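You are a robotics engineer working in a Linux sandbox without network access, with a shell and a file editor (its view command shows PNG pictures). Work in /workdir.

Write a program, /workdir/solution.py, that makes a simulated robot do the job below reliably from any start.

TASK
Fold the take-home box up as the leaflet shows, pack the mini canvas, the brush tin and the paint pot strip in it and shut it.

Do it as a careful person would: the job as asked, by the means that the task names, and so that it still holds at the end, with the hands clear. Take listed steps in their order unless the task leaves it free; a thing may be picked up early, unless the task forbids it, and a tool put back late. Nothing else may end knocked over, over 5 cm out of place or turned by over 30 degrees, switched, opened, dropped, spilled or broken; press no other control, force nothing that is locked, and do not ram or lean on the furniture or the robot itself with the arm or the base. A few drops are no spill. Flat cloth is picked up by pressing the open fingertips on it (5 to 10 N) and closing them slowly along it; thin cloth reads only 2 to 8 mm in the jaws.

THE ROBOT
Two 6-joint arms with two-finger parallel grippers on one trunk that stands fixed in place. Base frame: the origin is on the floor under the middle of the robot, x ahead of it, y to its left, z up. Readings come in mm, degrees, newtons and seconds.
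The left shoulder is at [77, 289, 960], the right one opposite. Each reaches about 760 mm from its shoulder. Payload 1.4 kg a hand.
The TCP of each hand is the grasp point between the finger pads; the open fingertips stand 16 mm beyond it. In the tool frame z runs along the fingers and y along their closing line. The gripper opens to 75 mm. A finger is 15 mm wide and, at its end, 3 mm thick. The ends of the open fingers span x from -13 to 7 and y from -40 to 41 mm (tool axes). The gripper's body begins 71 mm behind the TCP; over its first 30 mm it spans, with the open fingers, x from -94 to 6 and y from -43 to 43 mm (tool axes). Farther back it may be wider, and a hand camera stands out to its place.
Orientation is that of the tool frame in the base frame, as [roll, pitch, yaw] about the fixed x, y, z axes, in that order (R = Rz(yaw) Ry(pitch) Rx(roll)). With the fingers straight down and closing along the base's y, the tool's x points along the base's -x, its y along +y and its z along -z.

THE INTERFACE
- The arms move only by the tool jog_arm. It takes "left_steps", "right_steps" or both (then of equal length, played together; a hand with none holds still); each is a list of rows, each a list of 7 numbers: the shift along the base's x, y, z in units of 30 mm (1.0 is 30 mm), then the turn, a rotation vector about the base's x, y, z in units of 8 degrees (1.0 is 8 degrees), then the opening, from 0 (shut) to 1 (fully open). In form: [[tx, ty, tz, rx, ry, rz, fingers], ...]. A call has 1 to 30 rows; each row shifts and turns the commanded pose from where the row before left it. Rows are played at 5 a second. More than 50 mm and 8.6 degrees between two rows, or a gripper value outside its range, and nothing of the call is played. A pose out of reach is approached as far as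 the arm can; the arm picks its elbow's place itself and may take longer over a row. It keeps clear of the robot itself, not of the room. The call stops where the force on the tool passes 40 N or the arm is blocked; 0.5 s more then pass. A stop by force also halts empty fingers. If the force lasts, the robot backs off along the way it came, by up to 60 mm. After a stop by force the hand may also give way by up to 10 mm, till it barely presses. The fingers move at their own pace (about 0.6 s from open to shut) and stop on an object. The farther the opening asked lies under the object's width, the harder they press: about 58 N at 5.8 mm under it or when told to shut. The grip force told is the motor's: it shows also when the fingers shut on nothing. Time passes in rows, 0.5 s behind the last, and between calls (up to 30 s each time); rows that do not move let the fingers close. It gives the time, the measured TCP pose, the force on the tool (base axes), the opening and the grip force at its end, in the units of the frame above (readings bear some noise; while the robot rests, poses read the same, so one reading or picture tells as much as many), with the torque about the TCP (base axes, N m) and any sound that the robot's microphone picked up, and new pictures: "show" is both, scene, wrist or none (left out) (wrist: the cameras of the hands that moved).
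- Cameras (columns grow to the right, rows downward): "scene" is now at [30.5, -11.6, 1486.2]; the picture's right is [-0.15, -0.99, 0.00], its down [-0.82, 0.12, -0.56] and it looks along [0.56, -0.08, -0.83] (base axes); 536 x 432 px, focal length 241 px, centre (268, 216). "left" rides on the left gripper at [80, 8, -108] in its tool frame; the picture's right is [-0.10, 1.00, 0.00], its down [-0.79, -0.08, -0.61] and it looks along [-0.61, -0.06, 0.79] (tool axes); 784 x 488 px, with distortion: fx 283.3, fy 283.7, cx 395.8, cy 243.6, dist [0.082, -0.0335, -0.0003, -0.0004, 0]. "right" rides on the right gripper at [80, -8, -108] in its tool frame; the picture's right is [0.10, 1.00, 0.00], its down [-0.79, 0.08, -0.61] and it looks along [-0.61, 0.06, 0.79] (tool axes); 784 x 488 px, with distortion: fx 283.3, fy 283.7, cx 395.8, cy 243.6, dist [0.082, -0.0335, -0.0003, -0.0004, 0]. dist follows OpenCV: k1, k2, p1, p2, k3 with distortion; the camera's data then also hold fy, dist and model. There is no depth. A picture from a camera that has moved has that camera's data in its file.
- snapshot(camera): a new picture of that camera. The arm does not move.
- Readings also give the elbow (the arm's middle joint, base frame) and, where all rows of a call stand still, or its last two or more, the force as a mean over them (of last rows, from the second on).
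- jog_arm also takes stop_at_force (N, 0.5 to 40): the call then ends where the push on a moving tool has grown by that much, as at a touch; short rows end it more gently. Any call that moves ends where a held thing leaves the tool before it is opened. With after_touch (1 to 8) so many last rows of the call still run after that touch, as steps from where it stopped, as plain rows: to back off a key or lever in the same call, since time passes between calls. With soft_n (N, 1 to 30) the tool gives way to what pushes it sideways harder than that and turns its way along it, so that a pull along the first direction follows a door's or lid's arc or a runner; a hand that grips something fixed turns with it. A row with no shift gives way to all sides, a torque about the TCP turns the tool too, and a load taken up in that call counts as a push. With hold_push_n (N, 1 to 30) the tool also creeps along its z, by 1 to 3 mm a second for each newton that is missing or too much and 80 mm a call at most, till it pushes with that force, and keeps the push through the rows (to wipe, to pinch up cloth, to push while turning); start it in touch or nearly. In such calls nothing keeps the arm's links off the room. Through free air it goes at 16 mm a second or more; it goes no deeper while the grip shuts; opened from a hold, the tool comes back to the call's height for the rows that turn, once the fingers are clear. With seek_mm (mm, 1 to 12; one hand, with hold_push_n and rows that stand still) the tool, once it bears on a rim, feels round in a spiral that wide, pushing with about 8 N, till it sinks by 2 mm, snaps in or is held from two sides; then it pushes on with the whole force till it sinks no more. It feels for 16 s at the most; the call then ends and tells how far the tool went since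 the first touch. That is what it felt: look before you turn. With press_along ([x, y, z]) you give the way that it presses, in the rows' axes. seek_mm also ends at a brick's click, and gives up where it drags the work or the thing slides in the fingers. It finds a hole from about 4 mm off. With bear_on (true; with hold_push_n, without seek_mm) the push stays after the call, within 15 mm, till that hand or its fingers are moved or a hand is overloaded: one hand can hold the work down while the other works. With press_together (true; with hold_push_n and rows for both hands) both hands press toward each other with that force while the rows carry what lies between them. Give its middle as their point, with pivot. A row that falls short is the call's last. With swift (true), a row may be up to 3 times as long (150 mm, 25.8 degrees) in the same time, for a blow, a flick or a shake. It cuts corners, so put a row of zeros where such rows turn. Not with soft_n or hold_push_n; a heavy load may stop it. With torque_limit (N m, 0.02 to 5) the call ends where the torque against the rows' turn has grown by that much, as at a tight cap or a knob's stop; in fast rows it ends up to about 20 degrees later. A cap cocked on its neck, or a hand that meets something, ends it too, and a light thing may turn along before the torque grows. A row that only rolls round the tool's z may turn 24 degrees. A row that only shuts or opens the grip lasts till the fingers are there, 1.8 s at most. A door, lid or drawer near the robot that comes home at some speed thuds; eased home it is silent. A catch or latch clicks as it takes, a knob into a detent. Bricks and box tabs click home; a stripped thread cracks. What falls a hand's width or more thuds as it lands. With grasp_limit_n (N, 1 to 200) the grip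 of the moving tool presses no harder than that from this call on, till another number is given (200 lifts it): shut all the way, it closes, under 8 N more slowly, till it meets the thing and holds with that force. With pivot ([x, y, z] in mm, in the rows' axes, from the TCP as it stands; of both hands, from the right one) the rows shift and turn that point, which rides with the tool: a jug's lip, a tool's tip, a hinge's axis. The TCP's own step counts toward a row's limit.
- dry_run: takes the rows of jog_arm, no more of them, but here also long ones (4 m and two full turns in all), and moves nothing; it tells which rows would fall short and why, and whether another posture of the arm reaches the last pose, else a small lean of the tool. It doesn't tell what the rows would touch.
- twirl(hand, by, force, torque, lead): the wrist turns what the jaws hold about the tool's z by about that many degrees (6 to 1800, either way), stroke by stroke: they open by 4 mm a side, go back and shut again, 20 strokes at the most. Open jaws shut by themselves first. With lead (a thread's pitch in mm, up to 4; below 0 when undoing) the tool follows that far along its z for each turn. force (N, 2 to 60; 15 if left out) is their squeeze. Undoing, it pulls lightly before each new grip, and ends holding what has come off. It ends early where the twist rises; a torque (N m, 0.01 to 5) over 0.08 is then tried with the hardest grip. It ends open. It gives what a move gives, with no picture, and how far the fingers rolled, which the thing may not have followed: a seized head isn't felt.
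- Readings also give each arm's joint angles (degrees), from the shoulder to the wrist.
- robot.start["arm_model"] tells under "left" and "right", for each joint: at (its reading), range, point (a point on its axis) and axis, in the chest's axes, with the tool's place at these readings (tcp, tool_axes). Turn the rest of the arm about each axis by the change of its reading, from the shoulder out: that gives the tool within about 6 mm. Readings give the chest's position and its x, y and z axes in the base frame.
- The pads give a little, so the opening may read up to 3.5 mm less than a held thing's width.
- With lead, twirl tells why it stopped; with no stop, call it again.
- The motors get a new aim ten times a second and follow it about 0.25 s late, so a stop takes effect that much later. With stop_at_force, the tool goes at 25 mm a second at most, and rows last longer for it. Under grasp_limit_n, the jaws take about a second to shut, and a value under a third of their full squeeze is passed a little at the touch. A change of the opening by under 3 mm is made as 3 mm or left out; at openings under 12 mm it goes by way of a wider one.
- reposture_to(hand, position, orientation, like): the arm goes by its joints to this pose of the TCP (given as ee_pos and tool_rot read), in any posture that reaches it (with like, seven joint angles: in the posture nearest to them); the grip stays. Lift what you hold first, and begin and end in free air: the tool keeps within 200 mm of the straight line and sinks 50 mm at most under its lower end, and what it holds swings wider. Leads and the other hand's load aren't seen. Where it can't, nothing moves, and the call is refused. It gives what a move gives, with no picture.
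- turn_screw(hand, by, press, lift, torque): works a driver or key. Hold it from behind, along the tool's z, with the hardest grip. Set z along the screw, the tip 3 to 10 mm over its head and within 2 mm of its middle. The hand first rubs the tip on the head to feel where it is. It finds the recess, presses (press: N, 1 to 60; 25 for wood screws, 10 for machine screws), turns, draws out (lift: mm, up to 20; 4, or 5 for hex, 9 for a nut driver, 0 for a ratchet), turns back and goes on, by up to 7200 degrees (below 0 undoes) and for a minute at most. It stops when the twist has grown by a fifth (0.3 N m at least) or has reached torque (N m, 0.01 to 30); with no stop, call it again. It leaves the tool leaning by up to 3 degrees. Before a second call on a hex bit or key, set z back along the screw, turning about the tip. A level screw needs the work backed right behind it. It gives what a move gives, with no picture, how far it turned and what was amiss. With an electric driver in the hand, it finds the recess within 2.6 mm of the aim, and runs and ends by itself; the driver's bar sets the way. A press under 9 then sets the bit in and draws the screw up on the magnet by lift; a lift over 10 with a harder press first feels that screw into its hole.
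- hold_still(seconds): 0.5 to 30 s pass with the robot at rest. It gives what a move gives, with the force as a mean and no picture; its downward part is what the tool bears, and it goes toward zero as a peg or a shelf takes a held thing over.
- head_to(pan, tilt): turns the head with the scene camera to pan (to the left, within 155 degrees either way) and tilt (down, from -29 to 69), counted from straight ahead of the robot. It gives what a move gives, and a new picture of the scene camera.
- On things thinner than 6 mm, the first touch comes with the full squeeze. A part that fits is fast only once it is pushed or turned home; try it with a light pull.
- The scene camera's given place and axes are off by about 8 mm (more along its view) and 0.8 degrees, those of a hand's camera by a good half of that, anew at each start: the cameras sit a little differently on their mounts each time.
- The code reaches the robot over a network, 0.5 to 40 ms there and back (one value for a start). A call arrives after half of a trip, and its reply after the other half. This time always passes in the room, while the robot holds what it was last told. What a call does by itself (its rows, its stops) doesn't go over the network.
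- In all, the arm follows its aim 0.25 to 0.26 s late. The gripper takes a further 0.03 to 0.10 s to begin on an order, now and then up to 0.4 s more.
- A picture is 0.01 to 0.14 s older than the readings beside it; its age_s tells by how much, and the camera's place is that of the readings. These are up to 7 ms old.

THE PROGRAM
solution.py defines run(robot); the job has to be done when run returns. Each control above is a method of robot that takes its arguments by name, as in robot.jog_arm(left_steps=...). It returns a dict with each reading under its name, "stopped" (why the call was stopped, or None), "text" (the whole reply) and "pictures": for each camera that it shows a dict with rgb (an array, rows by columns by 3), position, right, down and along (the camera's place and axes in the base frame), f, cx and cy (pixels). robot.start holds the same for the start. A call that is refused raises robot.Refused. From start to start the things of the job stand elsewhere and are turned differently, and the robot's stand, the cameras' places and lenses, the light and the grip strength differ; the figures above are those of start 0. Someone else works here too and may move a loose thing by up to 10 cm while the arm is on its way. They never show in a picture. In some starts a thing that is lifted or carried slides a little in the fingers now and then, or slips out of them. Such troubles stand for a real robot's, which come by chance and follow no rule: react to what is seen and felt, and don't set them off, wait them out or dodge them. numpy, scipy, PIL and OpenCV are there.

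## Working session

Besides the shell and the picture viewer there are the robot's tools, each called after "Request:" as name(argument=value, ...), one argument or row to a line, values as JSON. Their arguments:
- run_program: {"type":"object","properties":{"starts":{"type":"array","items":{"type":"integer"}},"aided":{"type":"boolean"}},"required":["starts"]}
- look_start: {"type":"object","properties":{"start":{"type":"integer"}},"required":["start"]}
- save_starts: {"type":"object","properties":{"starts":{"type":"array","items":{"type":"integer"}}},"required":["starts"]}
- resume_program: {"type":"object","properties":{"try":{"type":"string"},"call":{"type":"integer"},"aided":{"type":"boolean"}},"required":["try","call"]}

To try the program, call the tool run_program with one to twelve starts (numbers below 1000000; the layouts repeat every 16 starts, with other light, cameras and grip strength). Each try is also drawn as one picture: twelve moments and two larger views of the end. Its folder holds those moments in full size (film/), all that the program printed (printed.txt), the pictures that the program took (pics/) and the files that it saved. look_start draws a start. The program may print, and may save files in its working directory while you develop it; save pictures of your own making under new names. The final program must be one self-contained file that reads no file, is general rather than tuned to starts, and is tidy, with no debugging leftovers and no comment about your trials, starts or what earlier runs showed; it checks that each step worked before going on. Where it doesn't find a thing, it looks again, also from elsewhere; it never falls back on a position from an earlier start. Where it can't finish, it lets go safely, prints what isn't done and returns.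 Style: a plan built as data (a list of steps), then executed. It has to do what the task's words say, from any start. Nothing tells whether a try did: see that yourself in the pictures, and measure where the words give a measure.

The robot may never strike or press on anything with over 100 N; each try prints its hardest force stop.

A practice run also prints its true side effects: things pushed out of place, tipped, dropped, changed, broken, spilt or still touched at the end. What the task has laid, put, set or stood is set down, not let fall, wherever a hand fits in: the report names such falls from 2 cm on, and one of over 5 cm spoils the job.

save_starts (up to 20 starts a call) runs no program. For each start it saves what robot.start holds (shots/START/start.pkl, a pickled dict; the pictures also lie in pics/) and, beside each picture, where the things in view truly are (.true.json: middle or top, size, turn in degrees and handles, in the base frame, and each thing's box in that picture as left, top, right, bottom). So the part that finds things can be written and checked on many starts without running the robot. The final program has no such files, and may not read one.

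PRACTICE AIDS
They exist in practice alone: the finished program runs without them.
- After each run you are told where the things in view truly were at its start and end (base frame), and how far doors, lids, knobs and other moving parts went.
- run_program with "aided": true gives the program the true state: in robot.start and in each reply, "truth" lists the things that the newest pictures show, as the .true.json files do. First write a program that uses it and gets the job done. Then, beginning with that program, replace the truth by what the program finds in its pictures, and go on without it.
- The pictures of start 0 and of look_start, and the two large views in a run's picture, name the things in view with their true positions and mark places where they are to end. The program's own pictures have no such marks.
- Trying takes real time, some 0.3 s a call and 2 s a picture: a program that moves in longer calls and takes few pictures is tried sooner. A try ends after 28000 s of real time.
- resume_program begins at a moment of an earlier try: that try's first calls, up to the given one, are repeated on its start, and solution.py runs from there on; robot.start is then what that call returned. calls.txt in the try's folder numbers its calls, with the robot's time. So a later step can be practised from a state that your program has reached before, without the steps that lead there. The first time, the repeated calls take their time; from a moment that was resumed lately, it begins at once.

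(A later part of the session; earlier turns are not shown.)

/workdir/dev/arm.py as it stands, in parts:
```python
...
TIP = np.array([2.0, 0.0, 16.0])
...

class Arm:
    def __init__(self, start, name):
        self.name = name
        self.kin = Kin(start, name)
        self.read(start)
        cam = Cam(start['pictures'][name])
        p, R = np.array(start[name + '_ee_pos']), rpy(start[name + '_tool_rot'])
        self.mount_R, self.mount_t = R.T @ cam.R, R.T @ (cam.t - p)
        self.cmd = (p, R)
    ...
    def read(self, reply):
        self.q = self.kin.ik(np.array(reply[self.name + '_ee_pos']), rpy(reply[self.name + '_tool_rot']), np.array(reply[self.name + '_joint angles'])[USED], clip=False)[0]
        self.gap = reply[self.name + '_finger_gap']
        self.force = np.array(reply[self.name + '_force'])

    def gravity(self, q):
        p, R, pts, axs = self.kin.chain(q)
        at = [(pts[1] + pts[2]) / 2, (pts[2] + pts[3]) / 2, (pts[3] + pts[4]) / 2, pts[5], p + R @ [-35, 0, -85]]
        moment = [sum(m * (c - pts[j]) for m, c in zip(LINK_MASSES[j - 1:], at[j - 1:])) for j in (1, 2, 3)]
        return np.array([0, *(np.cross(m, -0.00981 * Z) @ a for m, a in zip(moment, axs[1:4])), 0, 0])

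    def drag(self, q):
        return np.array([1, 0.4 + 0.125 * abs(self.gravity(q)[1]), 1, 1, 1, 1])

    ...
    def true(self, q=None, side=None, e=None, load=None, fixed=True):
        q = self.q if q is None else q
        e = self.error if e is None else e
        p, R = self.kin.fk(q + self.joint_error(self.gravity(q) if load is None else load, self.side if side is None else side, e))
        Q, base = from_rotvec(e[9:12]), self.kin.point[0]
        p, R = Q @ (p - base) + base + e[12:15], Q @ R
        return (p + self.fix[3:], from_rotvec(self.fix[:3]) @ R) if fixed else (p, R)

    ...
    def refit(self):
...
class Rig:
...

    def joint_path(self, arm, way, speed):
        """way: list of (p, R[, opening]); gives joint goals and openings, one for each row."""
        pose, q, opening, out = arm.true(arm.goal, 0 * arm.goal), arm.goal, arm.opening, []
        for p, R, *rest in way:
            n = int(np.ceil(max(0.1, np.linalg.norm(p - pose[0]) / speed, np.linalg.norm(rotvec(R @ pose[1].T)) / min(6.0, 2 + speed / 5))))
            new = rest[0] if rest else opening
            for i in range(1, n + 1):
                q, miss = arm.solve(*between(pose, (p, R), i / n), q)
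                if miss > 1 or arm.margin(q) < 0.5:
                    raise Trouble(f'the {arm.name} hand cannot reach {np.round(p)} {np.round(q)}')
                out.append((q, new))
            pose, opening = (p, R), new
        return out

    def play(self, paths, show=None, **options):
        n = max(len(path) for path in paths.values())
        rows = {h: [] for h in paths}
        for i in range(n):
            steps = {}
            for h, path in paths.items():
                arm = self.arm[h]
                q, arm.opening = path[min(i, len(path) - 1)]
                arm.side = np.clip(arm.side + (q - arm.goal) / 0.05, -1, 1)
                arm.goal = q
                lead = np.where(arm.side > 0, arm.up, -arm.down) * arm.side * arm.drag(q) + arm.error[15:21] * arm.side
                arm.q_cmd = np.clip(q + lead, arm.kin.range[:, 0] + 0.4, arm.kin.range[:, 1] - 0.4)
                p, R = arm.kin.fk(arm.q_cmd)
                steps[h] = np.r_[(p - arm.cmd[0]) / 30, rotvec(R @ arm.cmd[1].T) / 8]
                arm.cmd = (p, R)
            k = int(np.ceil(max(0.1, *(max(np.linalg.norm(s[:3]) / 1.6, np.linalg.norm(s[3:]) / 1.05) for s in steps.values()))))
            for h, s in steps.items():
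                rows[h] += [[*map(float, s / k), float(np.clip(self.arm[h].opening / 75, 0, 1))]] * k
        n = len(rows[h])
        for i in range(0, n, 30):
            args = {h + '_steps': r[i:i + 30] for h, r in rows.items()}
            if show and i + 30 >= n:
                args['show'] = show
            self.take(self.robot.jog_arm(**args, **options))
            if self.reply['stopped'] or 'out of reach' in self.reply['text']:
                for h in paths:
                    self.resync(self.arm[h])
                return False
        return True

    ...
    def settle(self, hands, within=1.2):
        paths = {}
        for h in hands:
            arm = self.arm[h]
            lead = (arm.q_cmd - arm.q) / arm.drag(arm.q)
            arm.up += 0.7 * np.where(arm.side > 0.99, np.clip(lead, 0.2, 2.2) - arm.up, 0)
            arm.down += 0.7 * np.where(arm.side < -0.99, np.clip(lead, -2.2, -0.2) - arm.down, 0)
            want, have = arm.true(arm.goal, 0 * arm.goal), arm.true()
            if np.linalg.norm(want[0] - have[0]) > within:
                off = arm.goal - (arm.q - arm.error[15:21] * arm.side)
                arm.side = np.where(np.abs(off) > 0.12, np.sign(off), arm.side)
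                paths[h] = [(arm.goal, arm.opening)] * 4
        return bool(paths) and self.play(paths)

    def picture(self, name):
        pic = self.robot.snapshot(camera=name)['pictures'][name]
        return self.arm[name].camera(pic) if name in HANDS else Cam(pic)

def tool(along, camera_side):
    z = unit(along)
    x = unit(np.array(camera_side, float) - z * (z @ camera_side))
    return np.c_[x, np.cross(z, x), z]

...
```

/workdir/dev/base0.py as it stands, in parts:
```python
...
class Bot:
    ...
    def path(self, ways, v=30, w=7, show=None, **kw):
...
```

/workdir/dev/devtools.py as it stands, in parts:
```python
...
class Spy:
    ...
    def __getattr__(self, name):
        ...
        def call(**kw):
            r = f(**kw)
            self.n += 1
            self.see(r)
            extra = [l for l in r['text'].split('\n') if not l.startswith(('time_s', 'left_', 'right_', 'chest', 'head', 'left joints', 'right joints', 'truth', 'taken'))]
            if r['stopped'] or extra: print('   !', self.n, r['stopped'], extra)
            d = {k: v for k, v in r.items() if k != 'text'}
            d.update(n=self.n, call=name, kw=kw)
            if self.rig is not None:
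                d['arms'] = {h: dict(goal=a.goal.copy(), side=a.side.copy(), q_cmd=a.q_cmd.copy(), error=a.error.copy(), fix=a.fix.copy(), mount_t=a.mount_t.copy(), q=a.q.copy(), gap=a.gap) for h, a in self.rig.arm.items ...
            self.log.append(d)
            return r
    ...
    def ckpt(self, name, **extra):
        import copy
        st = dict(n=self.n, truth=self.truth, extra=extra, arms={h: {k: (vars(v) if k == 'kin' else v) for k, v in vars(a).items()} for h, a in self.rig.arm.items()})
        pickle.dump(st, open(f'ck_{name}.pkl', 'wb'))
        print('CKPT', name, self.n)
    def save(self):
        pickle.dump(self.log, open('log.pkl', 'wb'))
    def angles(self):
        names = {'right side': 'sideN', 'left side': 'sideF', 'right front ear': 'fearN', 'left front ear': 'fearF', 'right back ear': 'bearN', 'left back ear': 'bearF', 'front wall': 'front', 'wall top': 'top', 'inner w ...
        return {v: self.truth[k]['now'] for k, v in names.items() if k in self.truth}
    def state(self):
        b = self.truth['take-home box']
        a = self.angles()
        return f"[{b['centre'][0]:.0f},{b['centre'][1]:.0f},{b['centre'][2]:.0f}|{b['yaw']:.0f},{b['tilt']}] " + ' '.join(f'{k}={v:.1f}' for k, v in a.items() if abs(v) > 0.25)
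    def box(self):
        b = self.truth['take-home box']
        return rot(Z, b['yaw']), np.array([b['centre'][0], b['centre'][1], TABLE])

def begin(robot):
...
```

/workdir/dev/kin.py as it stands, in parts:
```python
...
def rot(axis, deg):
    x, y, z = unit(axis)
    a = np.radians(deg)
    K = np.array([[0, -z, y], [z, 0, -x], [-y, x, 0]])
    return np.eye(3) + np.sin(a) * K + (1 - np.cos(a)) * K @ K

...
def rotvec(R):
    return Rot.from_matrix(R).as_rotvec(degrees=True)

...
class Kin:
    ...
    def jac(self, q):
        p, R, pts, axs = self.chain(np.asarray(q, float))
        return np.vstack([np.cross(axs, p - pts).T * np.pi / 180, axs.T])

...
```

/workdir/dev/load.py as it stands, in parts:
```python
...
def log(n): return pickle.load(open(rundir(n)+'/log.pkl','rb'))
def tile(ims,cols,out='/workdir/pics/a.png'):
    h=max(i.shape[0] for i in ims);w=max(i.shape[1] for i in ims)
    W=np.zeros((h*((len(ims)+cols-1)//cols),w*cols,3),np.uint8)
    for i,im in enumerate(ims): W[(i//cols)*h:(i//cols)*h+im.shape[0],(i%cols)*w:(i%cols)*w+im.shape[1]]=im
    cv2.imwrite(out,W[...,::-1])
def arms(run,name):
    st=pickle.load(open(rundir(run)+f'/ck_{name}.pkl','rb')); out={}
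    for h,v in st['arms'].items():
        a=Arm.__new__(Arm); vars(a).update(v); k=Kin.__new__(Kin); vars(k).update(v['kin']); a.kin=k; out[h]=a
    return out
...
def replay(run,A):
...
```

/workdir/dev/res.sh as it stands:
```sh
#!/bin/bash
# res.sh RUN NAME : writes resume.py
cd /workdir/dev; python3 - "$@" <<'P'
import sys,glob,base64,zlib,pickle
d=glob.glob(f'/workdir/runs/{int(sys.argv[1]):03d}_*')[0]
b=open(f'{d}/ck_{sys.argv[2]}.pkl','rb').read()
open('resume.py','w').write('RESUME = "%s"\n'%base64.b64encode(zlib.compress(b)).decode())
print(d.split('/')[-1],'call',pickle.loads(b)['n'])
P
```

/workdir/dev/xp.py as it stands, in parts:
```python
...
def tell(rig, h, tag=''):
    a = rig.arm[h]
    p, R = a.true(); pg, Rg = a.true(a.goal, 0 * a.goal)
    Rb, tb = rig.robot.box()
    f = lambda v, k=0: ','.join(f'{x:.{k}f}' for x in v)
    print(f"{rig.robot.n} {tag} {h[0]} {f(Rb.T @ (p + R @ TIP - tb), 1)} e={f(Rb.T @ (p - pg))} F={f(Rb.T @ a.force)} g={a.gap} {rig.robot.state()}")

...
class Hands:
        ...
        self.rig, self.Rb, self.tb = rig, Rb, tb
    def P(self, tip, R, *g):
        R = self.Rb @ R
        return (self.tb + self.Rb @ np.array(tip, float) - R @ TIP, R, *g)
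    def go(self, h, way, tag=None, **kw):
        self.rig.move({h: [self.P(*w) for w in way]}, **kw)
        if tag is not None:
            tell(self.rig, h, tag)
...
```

```bash
cd /workdir && python3 - <<'E'
exec(open('dev/load.py').read())
D=[];T=[];S=[];G=[]
for run in (7,8,9,10,11,12,13,14):
  A=arms(8,'cal')
  try:
   for d,b,ang in replay(run,A):
    if 'right_moment' not in d: continue
    for h,a in A.items():
      if h+'_steps' not in d['kw']: continue
      J=a.kin.jac(a.q)
      w=np.r_[np.array(d[h+'_force'])/1000*180/np.pi,d[h+'_moment']]
      T.append(-J.T@w); D.append(a.q_cmd-a.q); S.append(a.side.copy()); G.append(a.gravity(a.q))
  except Exception as e: print(run,e)
D=np.array(D);T=np.array(T);S=np.array(S);G=np.array(G)
import cv2
im=np.full((600,900,3),255,np.uint8)
for j in range(6):
    X=np.c_[T[:,j],S[:,j],np.ones(len(D))]
    w=np.ones(len(D))
    for it in range(10):
        c=np.linalg.lstsq(X*w[:,None],D[:,j]*w,rcond=None)[0]; r=D[:,j]-X@c; w=1/np.sqrt(1+(r/(2*np.median(abs(r))))**2)
    print(j,c,57.3/c[0],np.median(abs(r)),T[:,j].std())
    ox,oy=150+300*(j%3),150+300*(j//3)
    cv2.line(im,(ox-140,oy),(ox+140,oy),(0,0,0));cv2.line(im,(ox,oy-140),(ox,oy+140),(0,0,0))
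    sx=130/abs(D[:,j]).max(); sy=130/abs(T[:,j]).max()
    cv2.putText(im,f'j{j+1} D{abs(D[:,j]).max():.1f} T{abs(T[:,j]).max():.1f}',(ox-140,oy-130),0,0.45,(0,0,0))
    for d,t,s in zip(D[:,j],T[:,j],S[:,j]): cv2.circle(im,(int(ox+d*sx),int(oy-t*sy)),2,(255,0,0) if s>0 else (0,0,255),-1)
cv2.imwrite('pics/a.png',im)
E
```

```text
0 [ 0.67  0.33 -0.03] 85.37328035527086 0.13061363062763348 0.4532104009077991
1 [ 0.53  1.36 -0.04] 107.83136808485935 0.34193338552126096 1.2361343564058918
2 [ 0.53  0.38 -0.01] 108.74578893298323 0.18801916195185678 0.7894849695410829
3 [ 1.09  0.8  -0.5 ] 52.807852555427345 0.8969254075342764 0.6527616036158308
4 [2.51 0.88 0.  ] 22.80270265962583 0.3347659330778425 0.19053323917265852
5 [ 3.27  0.65 -0.01] 17.519594678396512 0.23606805350514198 0.13564635223831162
```

View /workdir/pics/a.png

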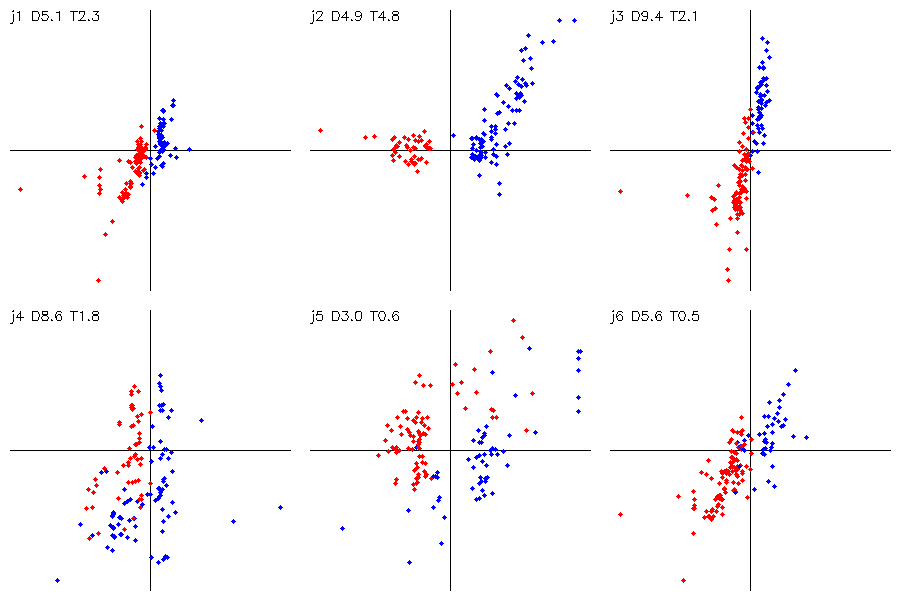

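```bash
cd /workdir/dev && python3 - <<'E'
s=open('arm.py').read()
s=s.replace('''    def joint_path(self, arm, way, speed):
        """way: list of (p, R[, opening]); gives joint goals and openings, one for each row."""
        pose, q, opening, out = arm.true(arm.goal, 0 * arm.goal), arm.goal, arm.opening, []
        for p, R, *rest in way:
            n = int(np.ceil(max(0.1, np.linalg.norm(p - pose[0]) / speed, np.linalg.norm(rotvec(R @ pose[1].T)) / min(6.0, 2 + speed / 5))))
            new = rest[0] if rest else opening
''','''    def joint_path(self, arm, way, speed):
        """way: list of (p, R[, opening[, wrench]]); gives joint goals, openings and wrenches, one for each row."""
        pose, q, opening, load, out = arm.true(arm.goal, 0 * arm.goal), arm.goal, arm.opening, arm.load, []
        for p, R, *rest in way:
            new = rest[0] if rest and rest[0] is not None else opening
            wrench = rest[1] if len(rest) > 1 else np.zeros(6)
            n = int(np.ceil(max(0.1, np.linalg.norm(p - pose[0]) / speed, np.linalg.norm(rotvec(R @ pose[1].T)) / min(6.0, 2 + speed / 5), np.linalg.norm(wrench[:3] - load[:3]) / 6)))
''')
s=s.replace('''                out.append((q, new))
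            pose, opening = (p, R), new
''','''                out.append((q, new, load + (wrench - load) * i / n))
            pose, opening, load = (p, R), new, wrench
''')
s=s.replace("q, arm.opening = path[min","q, arm.opening, arm.load = path[min")
s=s.replace("arm.q_cmd = np.clip(q + lead,","arm.q_cmd = np.clip(q + lead + arm.yielding(q, arm.load),")
s=s.replace("[(arm.goal, arm.opening)] * 4","[(arm.goal, arm.opening, arm.load)] * 4")
s=s.replace('''    def drag(self, q):''','''    def yielding(self, q, wrench):
        """How far the joints' aims must lead for the hand to push with this force (N) and torque (N mm)."""
        return self.kin.jac(q).T @ (wrench * np.r_[[180 / np.pi] * 3, 1, 1, 1]) / JOINT_STIFFNESS

    def drag(self, q):''')
s=s.replace("class Arm:","JOINT_STIFFNESS = np.radians([80e3, 80e3, 80e3, 10e3, 10e3, 10e3])\n\nclass Arm:\n    load = np.zeros(6)\n")
open('arm.py','w').write(s)
s=open('xp.py').read()
s=s.replace('''    def P(self, tip, R, *g):
        R = self.Rb @ R
        return (self.tb + self.Rb @ np.array(tip, float) - R @ TIP, R, *g)
''','''    def P(self, tip, R, g=None, pushes=(), twist=(0, 0, 0)):
        """pushes: (point, force) pairs in box axes"""
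        p = np.array(tip, float) - R @ TIP
        F = sum((np.array(f, float) for at, f in pushes), np.zeros(3))
        M = sum((np.cross(at - p, f) for at, f in pushes), np.array(twist, float))
        return (self.tb + self.Rb @ p, self.Rb @ R, g, np.r_[self.Rb @ F, self.Rb @ M])
''')
s=s.replace("e={f(Rb.T @ (p - pg))}","e={f(Rb.T @ (p - pg))}/{f(Rb.T @ rotvec(R @ Rg.T))}").replace("g={a.gap} {rig","g={a.gap}/{rig.reply[h + '_finger_force']:.0f} {rig")
s+='''
def fix_mount(rig):
    for a in rig.arm.values():
        a.mount_t = a.mount_t + [0, 0, -2.8]; a.refit(); a.refit()
'''
open('xp.py','w').write(s)
E
cat > e6.py <<'E'
def run(robot):
    spy, rig = begin(robot)
    try:
        fix_mount(rig)
        rig.picture('scene')
        Rb, tb = spy.box()
        H = Hands(rig, Rb, tb)
        hinge, out, cam = (86.4, 0), np.array([1., 0, 0]), [0, 1, 0]
        ax = np.cross(out, Z)
        R0 = tool([0, 0, -1], cam)
        def at(x, z, th, g, op=None, N=0, T=0):
            tip = np.array([*hinge, z]) + x * out
            return (tip + rot(ax, th) @ out * g / 2, rot(ax, th) @ R0, op, [(tip, -N * Z)], ax * T)
        N = 20
        H.go('right', [at(-12, 60, -2, 75, 75), at(-12, 10, -2, 75)], 'above', settle=1)
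        H.go('right', [at(-12, 2.8, -2, 75), at(-12, 2.8, -2, 75, None, N, -250)], 'press', speed=5)
        H.go('right', [at(-12 + (75 - g) / 2, 2.8, -2, g, g, N, -250) for g in (70, 65, 60, 55.5)], 'close')
        g = rig.arm['right'].gap
        x = -12 + (75 - g) / 2
        for th in (3, 8, 14):
            H.go('right', [at(x, 2.8, th, g, None, N, min(350, 40 + 13 * th))], f'tilt{th}', speed=5)
        for th in (20, 30, 40):
            H.go('right', [at(x, 2.8 + 3 * np.sin(np.radians(th)), th, g, 52, N, 350)], f'tilt{th}', speed=5)
        spy.ckpt('t')
        H.go('right', [at(x, 4, 40, g, 75, 3)], 'open', speed=5)
        H.go('right', [at(x + 5, 60, 10, g, 75)], 'off', speed=10, show='wrist')
        rig.robot.hold_still(seconds=10); print(spy.state())
    finally:
        spy.save()
E
./mk.sh kin.py cam.py model.py fit0.py arm.py devtools.py xp.py resume.py e6.py
```

```text
(no output)
```

Request:
resume_program(
  try="008_start3",
  call=24,
  aided=true,
)

```text
start 3: the program ran to its end; ended at 77 s after 14 calls; force stops 1, the hardest at 40 N; side effects: none; picture: runs/015_start3/film.png
truly, at the start (base frame, mm): take-home box middle [417.0, -124.0, 731.0], turned 177.0 degrees; mini canvas middle [399.0, 162.0, 738.0], turned -160.0 degrees; take-home box inside top [417.0, -126.0, 733.0], turned 177.0 degrees; brush tin middle [417.0, 246.0, 738.0], turned 3.0 degrees; paint pot strip middle [281.0, 88.0, 739.0], turned -134.0 degrees; take-home box inner wall middle [427.0, 54.0, 731.0], turned to -0.0 degrees (shut 90.0, open 0.0); take-home box right side middle [304.0, -118.0, 731.0], turned to 0.0 degrees (shut 90.0, open 0.0); take-home box wall top middle [425.0, 24.0, 731.0], turned to -0.0 degrees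 (shut 90.0, open 0.0); take-home box right front ear middle [311.0, 0.0, 731.0], turned to -0.0 degrees (shut 90.0, open 0.0); take-home box front wall middle [423.0, -6.0, 731.0], turned to -0.0 degrees (shut 90.0, open 0.0); take-home box right back ear middle [298.0, -235.0, 731.0], turned to 0.0 degrees (shut 90.0, open 0.0); take-home box back wall middle [411.0, -242.0, 731.0], turned to -0.0 degrees (shut 90.0, open 0.0); take-home box left front ear middle [536.0, -12.0, 731.0], turned to -0.0 degrees (shut 90.0, open 0.0); take-home box left side middle [530.0, -130.0, 731.0], turned to 0.0 degrees (shut 90.0, open 0.0); box leaflet middle [657.0, 44.0, 863.0], turned -90.0 degrees; take-home box right lid wing middle [302.0, -353.0, 731.0], turned to 0.0 degrees (shut 90.0, open 0.0)
truly, at the end (base frame, mm): take-home box middle [418.0, -123.0, 731.0], turned 177.0 degrees; mini canvas middle [399.0, 162.0, 738.0], turned -160.0 degrees; take-home box inside top [418.0, -125.0, 733.0], turned 177.0 degrees; brush tin middle [417.0, 246.0, 738.0], turned 3.0 degrees; paint pot strip middle [281.0, 88.0, 739.0], turned -134.0 degrees; take-home box right side middle [305.0, -118.0, 732.0], turned to 1.3 degrees (shut 90.0, open 0.0); take-home box right front ear middle [311.0, -1.0, 732.0], turned to -0.0 degrees (shut 90.0, open 0.0); take-home box right back ear middle [300.0, -235.0, 732.0], turned to 0.1 degrees (shut 90.0, open 0.0); take-home box front wall middle [424.0, -5.0, 732.0], turned to 0.2 degrees (shut 90.0, open 0.0); take-home box back wall middle [412.0, -242.0, 732.0], turned to 0.1 degrees (shut 90.0, open 0.0); take-home box wall top middle [425.0, 25.0, 732.0], turned to -0.0 degrees (shut 90.0, open 0.0); take-home box inner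 wall middle [427.0, 54.0, 732.0], turned to -0.0 degrees (shut 90.0, open 0.0); take-home box left side middle [531.0, -129.0, 731.0], turned to -0.0 degrees (shut 90.0, open 0.0); take-home box right lid wing middle [304.0, -353.0, 732.0], turned to 0.1 degrees (shut 90.0, open 0.0); take-home box left front ear middle [537.0, -11.0, 732.0], turned to 0.1 degrees (shut 90.0, open 0.0); take-home box left back ear middle [525.0, -246.0, 732.0], turned to 0.0 degrees (shut 90.0, open 0.0)
truly, parts that move: take-home box inner wall turns from 90 (shut) to 0 (open) degrees: -0 at the start, -0 to -0 on the way, -0 at the end; take-home box right side turns from 90 (shut) to 0 (open) degrees: 0 at the start, 0 to 1.3 on the way, 1.3 at the end; take-home box wall top turns from 90 (shut) to 0 (open) degrees: -0 at the start, -0 to -0 on the way, -0 at the end; take-home box right front ear turns from 90 (shut) to 0 (open) degrees: -0 at the start, -0 to -0 on the way, -0 at the end; take-home box front wall turns from 90 (shut) to 0 (open) degrees: -0 at the start, -0 to 0.2 on the way, 0.2 at the end; take-home box right back ear turns from 90 (shut) to 0 (open) degrees: 0 at the start, 0 to 0.1 on the way, 0.1 at the end; take-home box back wall turns from 90 (shut) to 0 (open) degrees: -0 at the start, -0 to 0.1 on the way, 0.1 at the end; take-home box left front ear turns from 90 (shut) to 0 (open) degrees: -0 at the start, -0 to 0.1 on the way, 0.1 at the end
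27 above r 110.8,0.7,9.6 e=-1,1,1/0,0,0 F=-1,1,-2 g=75.0/0 [417,-124,731|177,0] 
28 press r 112.4,0.4,0.1 e=1,0,-1/0,-0,0 F=2,-1,23 g=74.9/0 [417,-124,731|177,0] 
   ! 29 stopped in row 1 (right hand): the force on the tool passed its limit at 40 N (the readings are from after the stop); the commanded pose is now the measured one ['stops so far: 1, the hardest at 40 N', 'stopped in row 1 (right hand): the force on the tool passed its limit at 40 N (the readings are from after the stop); the commanded pose is now the measured one']
29 close r 109.3,0.5,1.5 e=0,0,0/0,0,0 F=1,-0,2 g=69.9/0 [416,-123,731|177,0] 
   ! 30 None ['stops so far: 1, the hardest at 40 N']
30 tilt3 r 111.9,0.2,2.8 e=-1,-0,-2/1,0,1 F=2,1,20 g=55.7/0 [418,-124,731|177,0] sideN=1.3
   ! 31 None ['stops so far: 1, the hardest at 40 N']
31 tilt8 r 111.7,-0.6,5.0 e=-1,-1,-3/0,1,1 F=1,2,21 g=55.6/0 [418,-124,731|177,0] sideN=1.3
   ! 32 None ['stops so far: 1, the hardest at 40 N']
32 tilt14 r 110.3,-0.9,8.1 e=-1,-1,-3/0,0,1 F=1,1,20 g=55.4/0 [418,-124,731|177,0] sideN=1.3
   ! 33 None ['stops so far: 1, the hardest at 40 N']
33 tilt20 r 107.5,-0.6,10.3 e=-3,-2,-5/-1,1,1 F=1,0,19 g=51.9/0 [418,-123,731|177,0] sideN=1.3
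   ! 34 None ['stops so far: 1, the hardest at 40 N']
34 tilt30 r 104.3,-1.2,13.8 e=-4,-2,-8/-1,1,1 F=-0,2,19 g=51.6/0 [418,-123,731|177,0] sideN=1.3
   ! 35 None ['stops so far: 1, the hardest at 40 N']
35 tilt40 r 100.1,-1.7,17.1 e=-4,-3,-10/-1,1,0 F=1,1,19 g=51.4/0 [418,-123,731|177,0] sideN=1.3
CKPT t 35
   ! 36 None ['stops so far: 1, the hardest at 40 N']
36 open r 109.0,-0.6,28.5 e=4,-1,2/-1,-2,-0 F=2,0,6 g=74.5/0 [418,-123,731|177,0] sideN=1.3
   ! 37 None ['stops so far: 1, the hardest at 40 N']
37 off r 120.6,1.0,66.7 e=3,0,1/-0,-1,0 F=-2,-2,-0 g=75.0/0 [418,-123,731|177,0] sideN=1.3
   ! 38 None ['stops so far: 1, the hardest at 40 N']
[418,-123,731|177,0] sideN=1.3
```

```bash
cd /workdir/dev && python3 - <<'E'
s=open('devtools.py').read()
s=s.replace("'truth', 'taken'))]","'truth', 'taken', 'stop'))]").replace("print('   !', self.n, r['stopped'], extra)","print('   !', self.n, (r['stopped'] or '')[:90], extra)")
open('devtools.py','w').write(s)
s=open('e6.py').read()
s=s.replace("at(-12, 2.8, -2, 75, None, N, -250)], 'press'","at(-12, 2.8, -2, 75, None, 8, -200)], 'press'")
s=s.replace("""g, g, N, -250) for g in (70, 65, 60, 55.5)], 'close')""","""g, g, 8, -200) for g in (70, 65, 61.5, 58.5)], 'close')
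        H.go('right', [at(-12 + (75 - 58) / 2, 2.8, -2, 58, None, N, -200)], 'press')
        H.go('right', [at(-12 + (75 - 58) / 2, 2.8, -2, 58, 55, N, -200)], 'close')""")
open('e6.py','w').write(s)
E
./mk.sh kin.py cam.py model.py fit0.py arm.py devtools.py xp.py resume.py e6.py
```

```text
(no output)
```

Request:
resume_program(
  try="008_start3",
  call=24,
  aided=true,
)

```text
start 3: the program ran to its end; ended at 78 s after 16 calls; force stops 0; side effects: none; picture: runs/016_start3/film.png
truly, at the start (base frame, mm): take-home box middle [417.0, -124.0, 731.0], turned 177.0 degrees; mini canvas middle [399.0, 162.0, 738.0], turned -160.0 degrees; take-home box inside top [417.0, -126.0, 733.0], turned 177.0 degrees; brush tin middle [417.0, 246.0, 738.0], turned 3.0 degrees; paint pot strip middle [281.0, 88.0, 739.0], turned -134.0 degrees; take-home box inner wall middle [427.0, 54.0, 731.0], turned to -0.0 degrees (shut 90.0, open 0.0); take-home box right side middle [304.0, -118.0, 731.0], turned to 0.0 degrees (shut 90.0, open 0.0); take-home box wall top middle [425.0, 24.0, 731.0], turned to -0.0 degrees (shut 90.0, open 0.0); take-home box right front ear middle [311.0, 0.0, 731.0], turned to -0.0 degrees (shut 90.0, open 0.0); take-home box front wall middle [423.0, -6.0, 731.0], turned to -0.0 degrees (shut 90.0, open 0.0); take-home box right back ear middle [298.0, -235.0, 731.0], turned to 0.0 degrees (shut 90.0, open 0.0); take-home box back wall middle [411.0, -242.0, 731.0], turned to -0.0 degrees (shut 90.0, open 0.0); take-home box left front ear middle [536.0, -12.0, 731.0], turned to -0.0 degrees (shut 90.0, open 0.0); take-home box left side middle [530.0, -130.0, 731.0], turned to 0.0 degrees (shut 90.0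, open 0.0); box leaflet middle [657.0, 44.0, 863.0], turned -90.0 degrees; take-home box right lid wing middle [302.0, -353.0, 731.0], turned to 0.0 degrees (shut 90.0, open 0.0)
truly, at the end (base frame, mm): take-home box middle [417.0, -123.0, 731.0], turned 177.0 degrees; mini canvas middle [399.0, 162.0, 738.0], turned -160.0 degrees; take-home box inside top [417.0, -125.0, 733.0], turned 177.0 degrees; brush tin middle [417.0, 246.0, 738.0], turned 3.0 degrees; paint pot strip middle [281.0, 88.0, 739.0], turned -134.0 degrees; take-home box right side middle [304.0, -117.0, 732.0], turned to 0.1 degrees (shut 90.0, open 0.0); take-home box right front ear middle [310.0, 0.0, 732.0], turned to 0.0 degrees (shut 90.0, open 0.0); take-home box right back ear middle [298.0, -235.0, 732.0], turned to 0.1 degrees (shut 90.0, open 0.0); take-home box front wall middle [423.0, -5.0, 732.0], turned to 0.2 degrees (shut 90.0, open 0.0); take-home box back wall middle [411.0, -241.0, 732.0], turned to 0.0 degrees (shut 90.0, open 0.0); take-home box wall top middle [425.0, 25.0, 732.0], turned to -0.0 degrees (shut 90.0, open 0.0); take-home box inner wall middle [426.0, 54.0, 732.0], turned to -0.0 degrees (shut 90.0, open 0.0); take-home box left side middle [530.0, -129.0, 732.0], turned to 0.0 degrees (shut 90.0, open 0.0); take-home box right lid wing middle [302.0, -352.0, 732.0], turned to 0.0 degrees (shut 90.0, open 0.0); take-home box left front ear middle [536.0, -12.0, 732.0], turned to 0.1 degrees (shut 90.0, open 0.0); take-home box left back ear middle [524.0, -247.0, 732.0], turned to 0.0 degrees (shut 90.0, open 0.0)
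truly, parts that move: take-home box inner wall turns from 90 (shut) to 0 (open) degrees: -0 at the start, -0 to -0 on the way, -0 at the end; take-home box right side turns from 90 (shut) to 0 (open) degrees: 0 at the start, 0 to 11.7 on the way, 0.1 at the end; take-home box wall top turns from 90 (shut) to 0 (open) degrees: -0 at the start, -0 to -0 on the way, -0 at the end; take-home box right front ear turns from 90 (shut) to 0 (open) degrees: -0 at the start, -0 to -0 on the way, 0 at the end; take-home box front wall turns from 90 (shut) to 0 (open) degrees: -0 at the start, -0 to 0.3 on the way, 0.2 at the end; take-home box right back ear turns from 90 (shut) to 0 (open) degrees: 0 at the start, 0 to 0.1 on the way, 0.1 at the end; take-home box back wall turns from 90 (shut) to 0 (open) degrees: -0 at the start, -0 to 0.1 on the way, 0 at the end; take-home box left front ear turns from 90 (shut) to 0 (open) degrees: -0 at the start, -0 to 0.1 on the way, 0.1 at the end
27 above r 110.8,0.6,9.5 e=-1,1,1/0,0,0 F=-1,1,-2 g=75.0/0 [417,-124,731|177,0] 
28 press r 111.9,0.1,1.3 e=0,0,-0/0,0,0 F=1,-0,9 g=74.9/0 [417,-124,731|177,0] 
29 close r 110.0,0.7,1.2 e=-2,-0,-1/0,1,0 F=-0,0,7 g=59.8/4 [417,-123,731|177,0] sideN=0.6
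30 press r 110.5,1.1,0.3 e=-1,0,-1/0,1,1 F=0,-0,18 g=59.8/4 [417,-123,731|177,0] sideN=0.4
31 close r 111.3,0.8,0.3 e=-0,-0,-1/0,0,0 F=-2,-2,18 g=56.4/9 [417,-123,731|177,0] sideN=0.7 front=0.3
32 tilt3 r 111.6,0.5,2.7 e=-0,-1,-2/0,0,1 F=2,-0,19 g=56.3/7 [417,-123,731|177,0] sideN=6.3 front=0.3
33 tilt8 r 111.0,0.1,5.0 e=-0,-1,-2/0,1,1 F=4,0,20 g=56.1/7 [417,-123,731|177,0] sideN=11.7 front=0.3
34 tilt14 r 108.9,-0.4,7.7 e=-2,-1,-2/0,1,0 F=2,1,21 g=54.3/0 [417,-123,731|177,0] front=0.3
35 tilt20 r 106.6,-1.2,10.0 e=-3,-2,-3/-0,1,1 F=1,1,20 g=50.7/0 [417,-123,731|177,0] 
36 tilt30 r 102.9,-1.6,13.6 e=-5,-2,-5/-1,1,0 F=2,1,19 g=50.4/0 [417,-123,731|177,0] 
37 tilt40 r 99.2,-2.5,16.6 e=-6,-3,-6/-1,1,0 F=1,-0,20 g=50.1/0 [417,-123,731|177,0] 
CKPT t 37
38 open r 108.1,-1.2,28.1 e=2,-2,6/-0,-2,-1 F=-0,-0,9 g=74.4/0 [417,-123,731|177,0] 
39 off r 116.6,0.4,67.3 e=0,-1,2/-0,-1,0 F=-3,-2,-1 g=75.0/0 [417,-123,731|177,0] 
[417,-123,731|177,0]
```

```bash
cd /workdir/dev && cat > e6.py <<'E'
def run(robot):
    spy, rig = begin(robot)
    try:
        fix_mount(rig)
        rig.picture('scene')
        Rb, tb = spy.box()
        H = Hands(rig, Rb, tb)
        hinge, out, cam = (86.4, 0), np.array([1., 0, 0]), [0, 1, 0]
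        ax = np.cross(out, Z)
        R0 = tool([0, 0, -1], cam)
        def at(x, z, th, g, op=None, N=0, T=0, S=0):
            tip = np.array([*hinge, z]) + x * out
            return (tip + rot(ax, th) @ out * g / 2, rot(ax, th) @ R0, op, [(tip, -N * Z - S * out)], ax * T)
        N = 26
        H.go('right', [at(-12, 60, -2, 75, 75), at(-12, 10, -2, 75)], 'above', settle=1)
        H.go('right', [at(-12, 2.8, -2, 75), at(-12, 2.8, -2, 75, None, 8, -200)], 'press', speed=5)
        H.go('right', [at(-12 + (75 - g) / 2, 2.8, -2, g, g, 8, -200) for g in (70, 65, 61, 57.5)], 'close')
        H.go('right', [at(-12 + (75 - 58) / 2, 2.8, -2, 58, None, N, -200)], 'press')
        H.go('right', [at(-12 + (75 - 58) / 2, 2.8, -2, 58, op, N, -200) for op in (54, 54, 50.7, 50.7)], 'close')
        g = rig.arm['right'].gap
        x = -12 + (75 - g) / 2
        for th in (3, 8):
            H.go('right', [at(x, 2.8, th, g, None, N, 100 + 20 * th, 4)], f'tilt{th}', speed=5)
        for th in (8, 14, 20, 30, 40):
            H.go('right', [at(x, 2.8 + 3 * np.sin(np.radians(th)), th, g, 47.5, N, min(480, 100 + 20 * th), 4)], f'tilt{th}', speed=5)
        spy.ckpt('t')
        H.go('right', [at(x, 4, 40, g, 75, 3)], 'open', speed=5)
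        H.go('right', [at(x + 5, 60, 10, g, 75)], 'off', speed=10, show='wrist')
        rig.robot.hold_still(seconds=10); print(spy.state())
    finally:
        spy.save()
E
./mk.sh kin.py cam.py model.py fit0.py arm.py devtools.py xp.py resume.py e6.py
```

```text
(no output)
```

Request:
resume_program(
  try="008_start3",
  call=24,
  aided=true,
)

```text
start 3: the program ran to its end; ended at 81 s after 17 calls; force stops 0; side effects: none; picture: runs/017_start3/film.png
truly, at the start (base frame, mm): take-home box middle [417.0, -124.0, 731.0], turned 177.0 degrees; mini canvas middle [399.0, 162.0, 738.0], turned -160.0 degrees; take-home box inside top [417.0, -126.0, 733.0], turned 177.0 degrees; brush tin middle [417.0, 246.0, 738.0], turned 3.0 degrees; paint pot strip middle [281.0, 88.0, 739.0], turned -134.0 degrees; take-home box inner wall middle [427.0, 54.0, 731.0], turned to -0.0 degrees (shut 90.0, open 0.0); take-home box right side middle [304.0, -118.0, 731.0], turned to 0.0 degrees (shut 90.0, open 0.0); take-home box wall top middle [425.0, 24.0, 731.0], turned to -0.0 degrees (shut 90.0, open 0.0); take-home box right front ear middle [311.0, 0.0, 731.0], turned to -0.0 degrees (shut 90.0, open 0.0); take-home box front wall middle [423.0, -6.0, 731.0], turned to -0.0 degrees (shut 90.0, open 0.0); take-home box right back ear middle [298.0, -235.0, 731.0], turned to 0.0 degrees (shut 90.0, open 0.0); take-home box back wall middle [411.0, -242.0, 731.0], turned to -0.0 degrees (shut 90.0, open 0.0); take-home box left front ear middle [536.0, -12.0, 731.0], turned to -0.0 degrees (shut 90.0, open 0.0); take-home box left side middle [530.0, -130.0, 731.0], turned to 0.0 degrees (shut 90.0, open 0.0); box leaflet middle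 [657.0, 44.0, 863.0], turned -90.0 degrees; take-home box right lid wing middle [302.0, -353.0, 731.0], turned to 0.0 degrees (shut 90.0, open 0.0)
truly, at the end (base frame, mm): take-home box middle [419.0, -124.0, 731.0], turned 177.0 degrees; mini canvas middle [399.0, 162.0, 738.0], turned -160.0 degrees; take-home box inside top [419.0, -126.0, 733.0], turned 177.0 degrees; brush tin middle [417.0, 246.0, 738.0], turned 3.0 degrees; paint pot strip middle [281.0, 88.0, 739.0], turned -134.0 degrees; take-home box right side middle [307.0, -118.0, 738.0], turned to 14.6 degrees (shut 90.0, open 0.0); take-home box right front ear middle [314.0, -1.0, 738.0], turned to -0.0 degrees (shut 90.0, open 0.0); take-home box right back ear middle [301.0, -235.0, 738.0], turned to 0.0 degrees (shut 90.0, open 0.0); take-home box front wall middle [426.0, -6.0, 732.0], turned to 0.5 degrees (shut 90.0, open 0.0); take-home box back wall middle [413.0, -242.0, 731.0], turned to -0.0 degrees (shut 90.0, open 0.0); take-home box wall top middle [427.0, 24.0, 732.0], turned to -0.0 degrees (shut 90.0, open 0.0); take-home box inner wall middle [429.0, 53.0, 732.0], turned to -0.0 degrees (shut 90.0, open 0.0); take-home box left side middle [532.0, -130.0, 731.0], turned to -0.0 degrees (shut 90.0, open 0.0); take-home box right lid wing middle [304.0, -353.0, 732.0], turned to 0.0 degrees (shut 90.0, open 0.0); take-home box left front ear middle [539.0, -13.0, 732.0], turned to 0.3 degrees (shut 90.0, open 0.0); take-home box left back ear middle [526.0, -248.0, 732.0], turned to 0.0 degrees (shut 90.0, open 0.0)
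truly, parts that move: take-home box inner wall turns from 90 (shut) to 0 (open) degrees: -0 at the start, -0 to -0 on the way, -0 at the end; take-home box right side turns from 90 (shut) to 0 (open) degrees: 0 at the start, 0 to 42.6 on the way, 14.6 at the end; take-home box wall top turns from 90 (shut) to 0 (open) degrees: -0 at the start, -0 to -0 on the way, -0 at the end; take-home box right front ear turns from 90 (shut) to 0 (open) degrees: -0 at the start, -0 to -0 on the way, -0 at the end; take-home box front wall turns from 90 (shut) to 0 (open) degrees: -0 at the start, -0 to 0.5 on the way, 0.5 at the end; take-home box right back ear turns from 90 (shut) to 0 (open) degrees: 0 at the start, 0 to 0 on the way, 0 at the end; take-home box back wall turns from 90 (shut) to 0 (open) degrees: -0 at the start, -0 to 0.1 on the way, -0 at the end; take-home box left front ear turns from 90 (shut) to 0 (open) degrees: -0 at the start, -0 to 0.3 on the way, 0.3 at the end
27 above r 110.8,0.7,9.6 e=-1,1,1/0,0,0 F=-1,1,-2 g=75.0/0 [417,-124,731|177,0] 
28 press r 112.0,0.2,1.4 e=0,0,-0/0,-0,0 F=1,-0,9 g=74.9/0 [417,-124,731|177,0] 
29 close r 110.1,0.8,1.3 e=-2,-0,-0/0,1,0 F=-1,0,6 g=58.6/4 [417,-123,731|177,0] sideN=0.7
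30 press r 112.9,2.5,-0.9 e=1,1,-3/0,0,0 F=-1,-0,24 g=58.6/4 [417,-123,731|177,0] sideN=0.5
31 close r 114.0,1.4,-0.0 e=1,0,-2/0,0,0 F=1,0,22 g=53.3/14 [418,-123,731|177,0] sideN=1.0 front=0.3
32 tilt3 r 112.7,0.3,2.5 e=-0,-1,-2/0,-0,0 F=7,1,26 g=53.1/13 [418,-123,731|177,0] sideN=7.0 front=0.3
33 tilt8 r 112.0,-0.1,4.6 e=-0,-1,-2/0,0,1 F=6,-0,26 g=53.0/12 [418,-123,731|177,0] sideN=11.5 front=0.3
34 tilt8 r 113.8,-0.3,4.7 e=0,-1,-2/-0,-0,0 F=5,-0,22 g=50.1/11 [419,-123,731|177,0] sideN=11.3 fearF=0.3 front=0.5
35 tilt14 r 112.3,-0.9,7.0 e=-1,-2,-3/-0,0,0 F=6,0,25 g=50.0/10 [419,-123,731|177,0] sideN=16.8 fearF=0.3 front=0.5
36 tilt20 r 110.8,-1.3,9.5 e=-1,-2,-3/-0,0,0 F=6,1,26 g=49.9/10 [419,-123,731|177,0] sideN=22.9 fearF=0.3 front=0.5
37 tilt30 r 107.2,-1.4,13.1 e=-3,-2,-4/-0,0,0 F=6,-0,25 g=48.7/10 [419,-123,731|177,0] sideN=33.3 fearF=0.3 front=0.5
38 tilt40 r 103.2,-1.6,15.4 e=-4,-3,-6/-1,1,-0 F=6,1,25 g=48.7/9 [419,-123,731|177,0] sideN=42.6 fearF=0.3 front=0.5
CKPT t 38
39 open r 114.2,-1.0,28.1 e=6,-2,7/-0,-2,-1 F=3,1,7 g=74.2/0 [419,-123,731|177,0] sideN=14.6 fearF=0.3 front=0.5
40 off r 118.5,-0.2,66.7 e=-0,-0,2/-1,-0,0 F=-1,-1,-1 g=74.7/0 [419,-124,731|177,0] sideN=14.6 fearF=0.3 front=0.5
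[419,-124,731|177,0] sideN=14.6 fearF=0.3 front=0.5
```

```bash
cd /workdir/dev && cat > e7.py <<'E'
def run(robot):
    spy, rig = begin(robot)
    try:
        Rb, tb = spy.box()
        H = Hands(rig, Rb, tb)
        hinge, out, cam = (86.4, 0), np.array([1., 0, 0]), [0, 1, 0]
        ax = np.cross(out, Z)
        R0 = tool([0, 0, -1], cam)
        def at(x, z, th, g, op=None, N=0, T=0, S=0):
            tip = np.array([*hinge, z]) + x * out
            return (tip + rot(ax, th) @ out * g / 2, rot(ax, th) @ R0, op, [(tip, -N * Z - S * out)], ax * T)
        H.go('right', [at(0, 4, 50, 48.7, None, 20, 480, 4)], f'tilt50', speed=5)
        H.go('right', [at(0, 4, 58, 48.7, None, 20, 480, 4)], f'tilt58', speed=5)
        H.go('right', [at(0, 4, 58, 75, 75, 3)], 'open', speed=5)
        H.go('right', [at(0, 70, 20, 75, 75)], 'off', speed=10)
        def face(th, s, op=None, off=0, N=0, T=0):
            u = rot(ax, th) @ out; n = np.cross(ax, u); h = np.array([*hinge, 1.4])
            return (h + s * u + off * n, rot(ax, th - 90) @ R0, op, [(h, -N * Z)], ax * T)
        for goal in (70, 90, 110, 130):
            H.Rb, H.tb = spy.box()
            th = max(28, spy.angles()['sideN'])
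            s = 12 if th > 40 else 20
            H.go('right', [face(th, 75, 30, 8), face(th, 60, 30, 8)], speed=20, settle=1)
            H.go('right', [face(th, s, 30, 8)], 'in', speed=10)
            H.go('right', [face(th, s, 15, 0), face(th, s, 0, 0), face(th, s, 0, 0)], 'grip', speed=10)
            H.go('right', [face(t, s, 0, 0, 5, min(480, 20 * (t - th))) for t in np.linspace(th, goal, 8)[1:]], 'bent', speed=10)
            rig.robot.hold_still(seconds=1); print('   ', spy.state())
            H.go('right', [face(goal - 10, s, 0, 0, 4, 200), face(goal - 20, s, 0, 0, 2), face(goal - 20, s, 30, 0)], 'open', speed=10)
            H.go('right', [face(goal - 25, 75, 30, 0)], 'out', speed=10)
            spy.ckpt(f'g{goal}')
        rig.robot.hold_still(seconds=30); print(spy.state())
        rig.picture('scene')
    finally:
        spy.save()
E
./res.sh 17 t; ./mk.sh kin.py cam.py model.py fit0.py arm.py devtools.py xp.py resume.py e7.py
```

```text
017_start3 call 38
```

Request:
resume_program(
  try="017_start3",
  call=38,
  aided=true,
)

```text
start 3: the program crashed; ended at 67 s after 0 calls; force stops 0; side effects: kit box right side is still touched; picture: runs/018_start3/film.png
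truly, at the start (base frame, mm): take-home box middle [417.0, -124.0, 731.0], turned 177.0 degrees; mini canvas middle [399.0, 162.0, 738.0], turned -160.0 degrees; take-home box inside top [417.0, -126.0, 733.0], turned 177.0 degrees; brush tin middle [417.0, 246.0, 738.0], turned 3.0 degrees; paint pot strip middle [281.0, 88.0, 739.0], turned -134.0 degrees; take-home box inner wall middle [427.0, 54.0, 731.0], turned to -0.0 degrees (shut 90.0, open 0.0); take-home box right side middle [304.0, -118.0, 731.0], turned to 0.0 degrees (shut 90.0, open 0.0); take-home box wall top middle [425.0, 24.0, 731.0], turned to -0.0 degrees (shut 90.0, open 0.0); take-home box right front ear middle [311.0, 0.0, 731.0], turned to -0.0 degrees (shut 90.0, open 0.0); take-home box front wall middle [423.0, -6.0, 731.0], turned to -0.0 degrees (shut 90.0, open 0.0); take-home box right back ear middle [298.0, -235.0, 731.0], turned to 0.0 degrees (shut 90.0, open 0.0); take-home box back wall middle [411.0, -242.0, 731.0], turned to -0.0 degrees (shut 90.0, open 0.0); take-home box left front ear middle [536.0, -12.0, 731.0], turned to -0.0 degrees (shut 90.0, open 0.0); take-home box left side middle [530.0, -130.0, 731.0], turned to 0.0 degrees (shut 90.0, open 0.0); box leaflet middle [657.0, 44.0, 863.0], turned -90.0 degrees; take-home box right lid wing middle [302.0, -353.0, 731.0], turned to 0.0 degrees (shut 90.0, open 0.0)
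truly, at the end (base frame, mm): take-home box middle [419.0, -123.0, 731.0], turned 177.0 degrees; mini canvas middle [399.0, 162.0, 738.0], turned -160.0 degrees; take-home box inside top [419.0, -125.0, 733.0], turned 177.0 degrees; brush tin middle [417.0, 246.0, 738.0], turned 3.0 degrees; paint pot strip middle [281.0, 88.0, 739.0], turned -134.0 degrees; take-home box right side middle [313.0, -118.0, 749.0], turned to 42.6 degrees (shut 90.0, open 0.0); take-home box right front ear middle [319.0, 0.0, 749.0], turned to 0.0 degrees (shut 90.0, open 0.0); take-home box right back ear middle [307.0, -235.0, 749.0], turned to 0.0 degrees (shut 90.0, open 0.0); take-home box front wall middle [425.0, -5.0, 732.0], turned to 0.5 degrees (shut 90.0, open 0.0); take-home box back wall middle [412.0, -242.0, 731.0], turned to 0.1 degrees (shut 90.0, open 0.0); take-home box wall top middle [427.0, 24.0, 732.0], turned to -0.0 degrees (shut 90.0, open 0.0); take-home box inner wall middle [428.0, 54.0, 732.0], turned to -0.0 degrees (shut 90.0, open 0.0); take-home box left side middle [532.0, -130.0, 732.0], turned to -0.0 degrees (shut 90.0, open 0.0); take-home box right lid wing middle [303.0, -352.0, 732.0], turned to 0.0 degrees (shut 90.0, open 0.0); take-home box left front ear middle [538.0, -12.0, 732.0], turned to 0.3 degrees (shut 90.0, open 0.0); take-home box left back ear middle [525.0, -247.0, 732.0], turned to 0.0 degrees (shut 90.0, open 0.0)
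truly, parts that move: take-home box inner wall turns from 90 (shut) to 0 (open) degrees: -0 at the start, -0 to -0 on the way, -0 at the end; take-home box right side turns from 90 (shut) to 0 (open) degrees: 0 at the start, 0 to 42.6 on the way, 42.6 at the end; take-home box wall top turns from 90 (shut) to 0 (open) degrees: -0 at the start, -0 to -0 on the way, -0 at the end; take-home box right front ear turns from 90 (shut) to 0 (open) degrees: -0 at the start, -0 to -0 on the way, 0 at the end; take-home box front wall turns from 90 (shut) to 0 (open) degrees: -0 at the start, -0 to 0.5 on the way, 0.5 at the end; take-home box right back ear turns from 90 (shut) to 0 (open) degrees: 0 at the start, 0 to 0 on the way, 0 at the end; take-home box back wall turns from 90 (shut) to 0 (open) degrees: -0 at the start, -0 to 0.1 on the way, 0.1 at the end; take-home box left front ear turns from 90 (shut) to 0 (open) degrees: -0 at the start, -0 to 0.3 on the way, 0.3 at the end
Traceback (most recent call last):
  File "solution.py", line 622, in run
    H.go('right', [at(0, 4, 50, 48.7, None, 20, 480, 4)], f'tilt50', speed=5)
    ~~~~^^^^^^^^^^^^^^^^^^^^^^^^^^^^^^^^^^^^^^^^^^^^^^^^^^^^^^^^^^^^^^^^^^^^^
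  File "solution.py", line 596, in go
    self.rig.move({h: [self.P(*w) for w in way]}, **kw)
    ~~~~~~~~~~~~~^^^^^^^^^^^^^^^^^^^^^^^^^^^^^^^^^^^^^^
  File "solution.py", line 433, in move
    paths = {h: self.joint_path(self.arm[h], way, speed) for h, way in ways.items()}
                ~~~~~~~~~~~~~~~^^^^^^^^^^^^^^^^^^^^^^^^^
  File "solution.py", line 393, in joint_path
    raise Trouble(f'the {arm.name} hand cannot reach {np.round(p)} {np.round(q)}')
<run_path>.Trouble: the right hand cannot reach [ 329. -116.  763.] [ 29.  70.  60.  92.  67. -62.]
```

```bash
cd /workdir/dev && python3 - <<'E'
s=open('e7.py').read()
a=s.index("        H.go('right', [at(0, 4, 50"); b=s.index("        def face")
s=s[:a]+"""        H.go('right', [at(0, 4, 40, 75, 75, 3)], 'open', speed=5)
        H.go('right', [at(-8, 8, 0, 75, 75)], 'back', speed=10, settle=1)
        H.go('right', [at(-8, 2.8, 0, 75, 75, 10)], 'press', speed=10)
        H.go('right', [at(-8, 2.8, 0, g, g, 10) for g in (70, 65, 60)], 'close', speed=10)
        H.go('right', [at(-4, 2.8, 0, g, g, 18) for g in (55, 50, 46)], 'close', speed=10)
        H.go('right', [at(0, 3.5, 20, 50, 46, 18, 400, 4)], 'tilt', speed=10)
        H.go('right', [at(0, 4, 39, 50, 46, 18, 480, 4)], 'tilt', speed=10)
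        H.go('right', [at(0, 4, 39, 75, 75, 3)], 'open', speed=5)
        H.go('right', [at(0, 70, 20, 75, 75)], 'off', speed=10)
"""+s[b:]
s=s.replace("for goal in (70, 90, 110, 130)","for goal in (90, 110, 128)")
open('e7.py','w').write(s)
E
./mk.sh kin.py cam.py model.py fit0.py arm.py devtools.py xp.py resume.py e7.py
```

```text
(no output)
```

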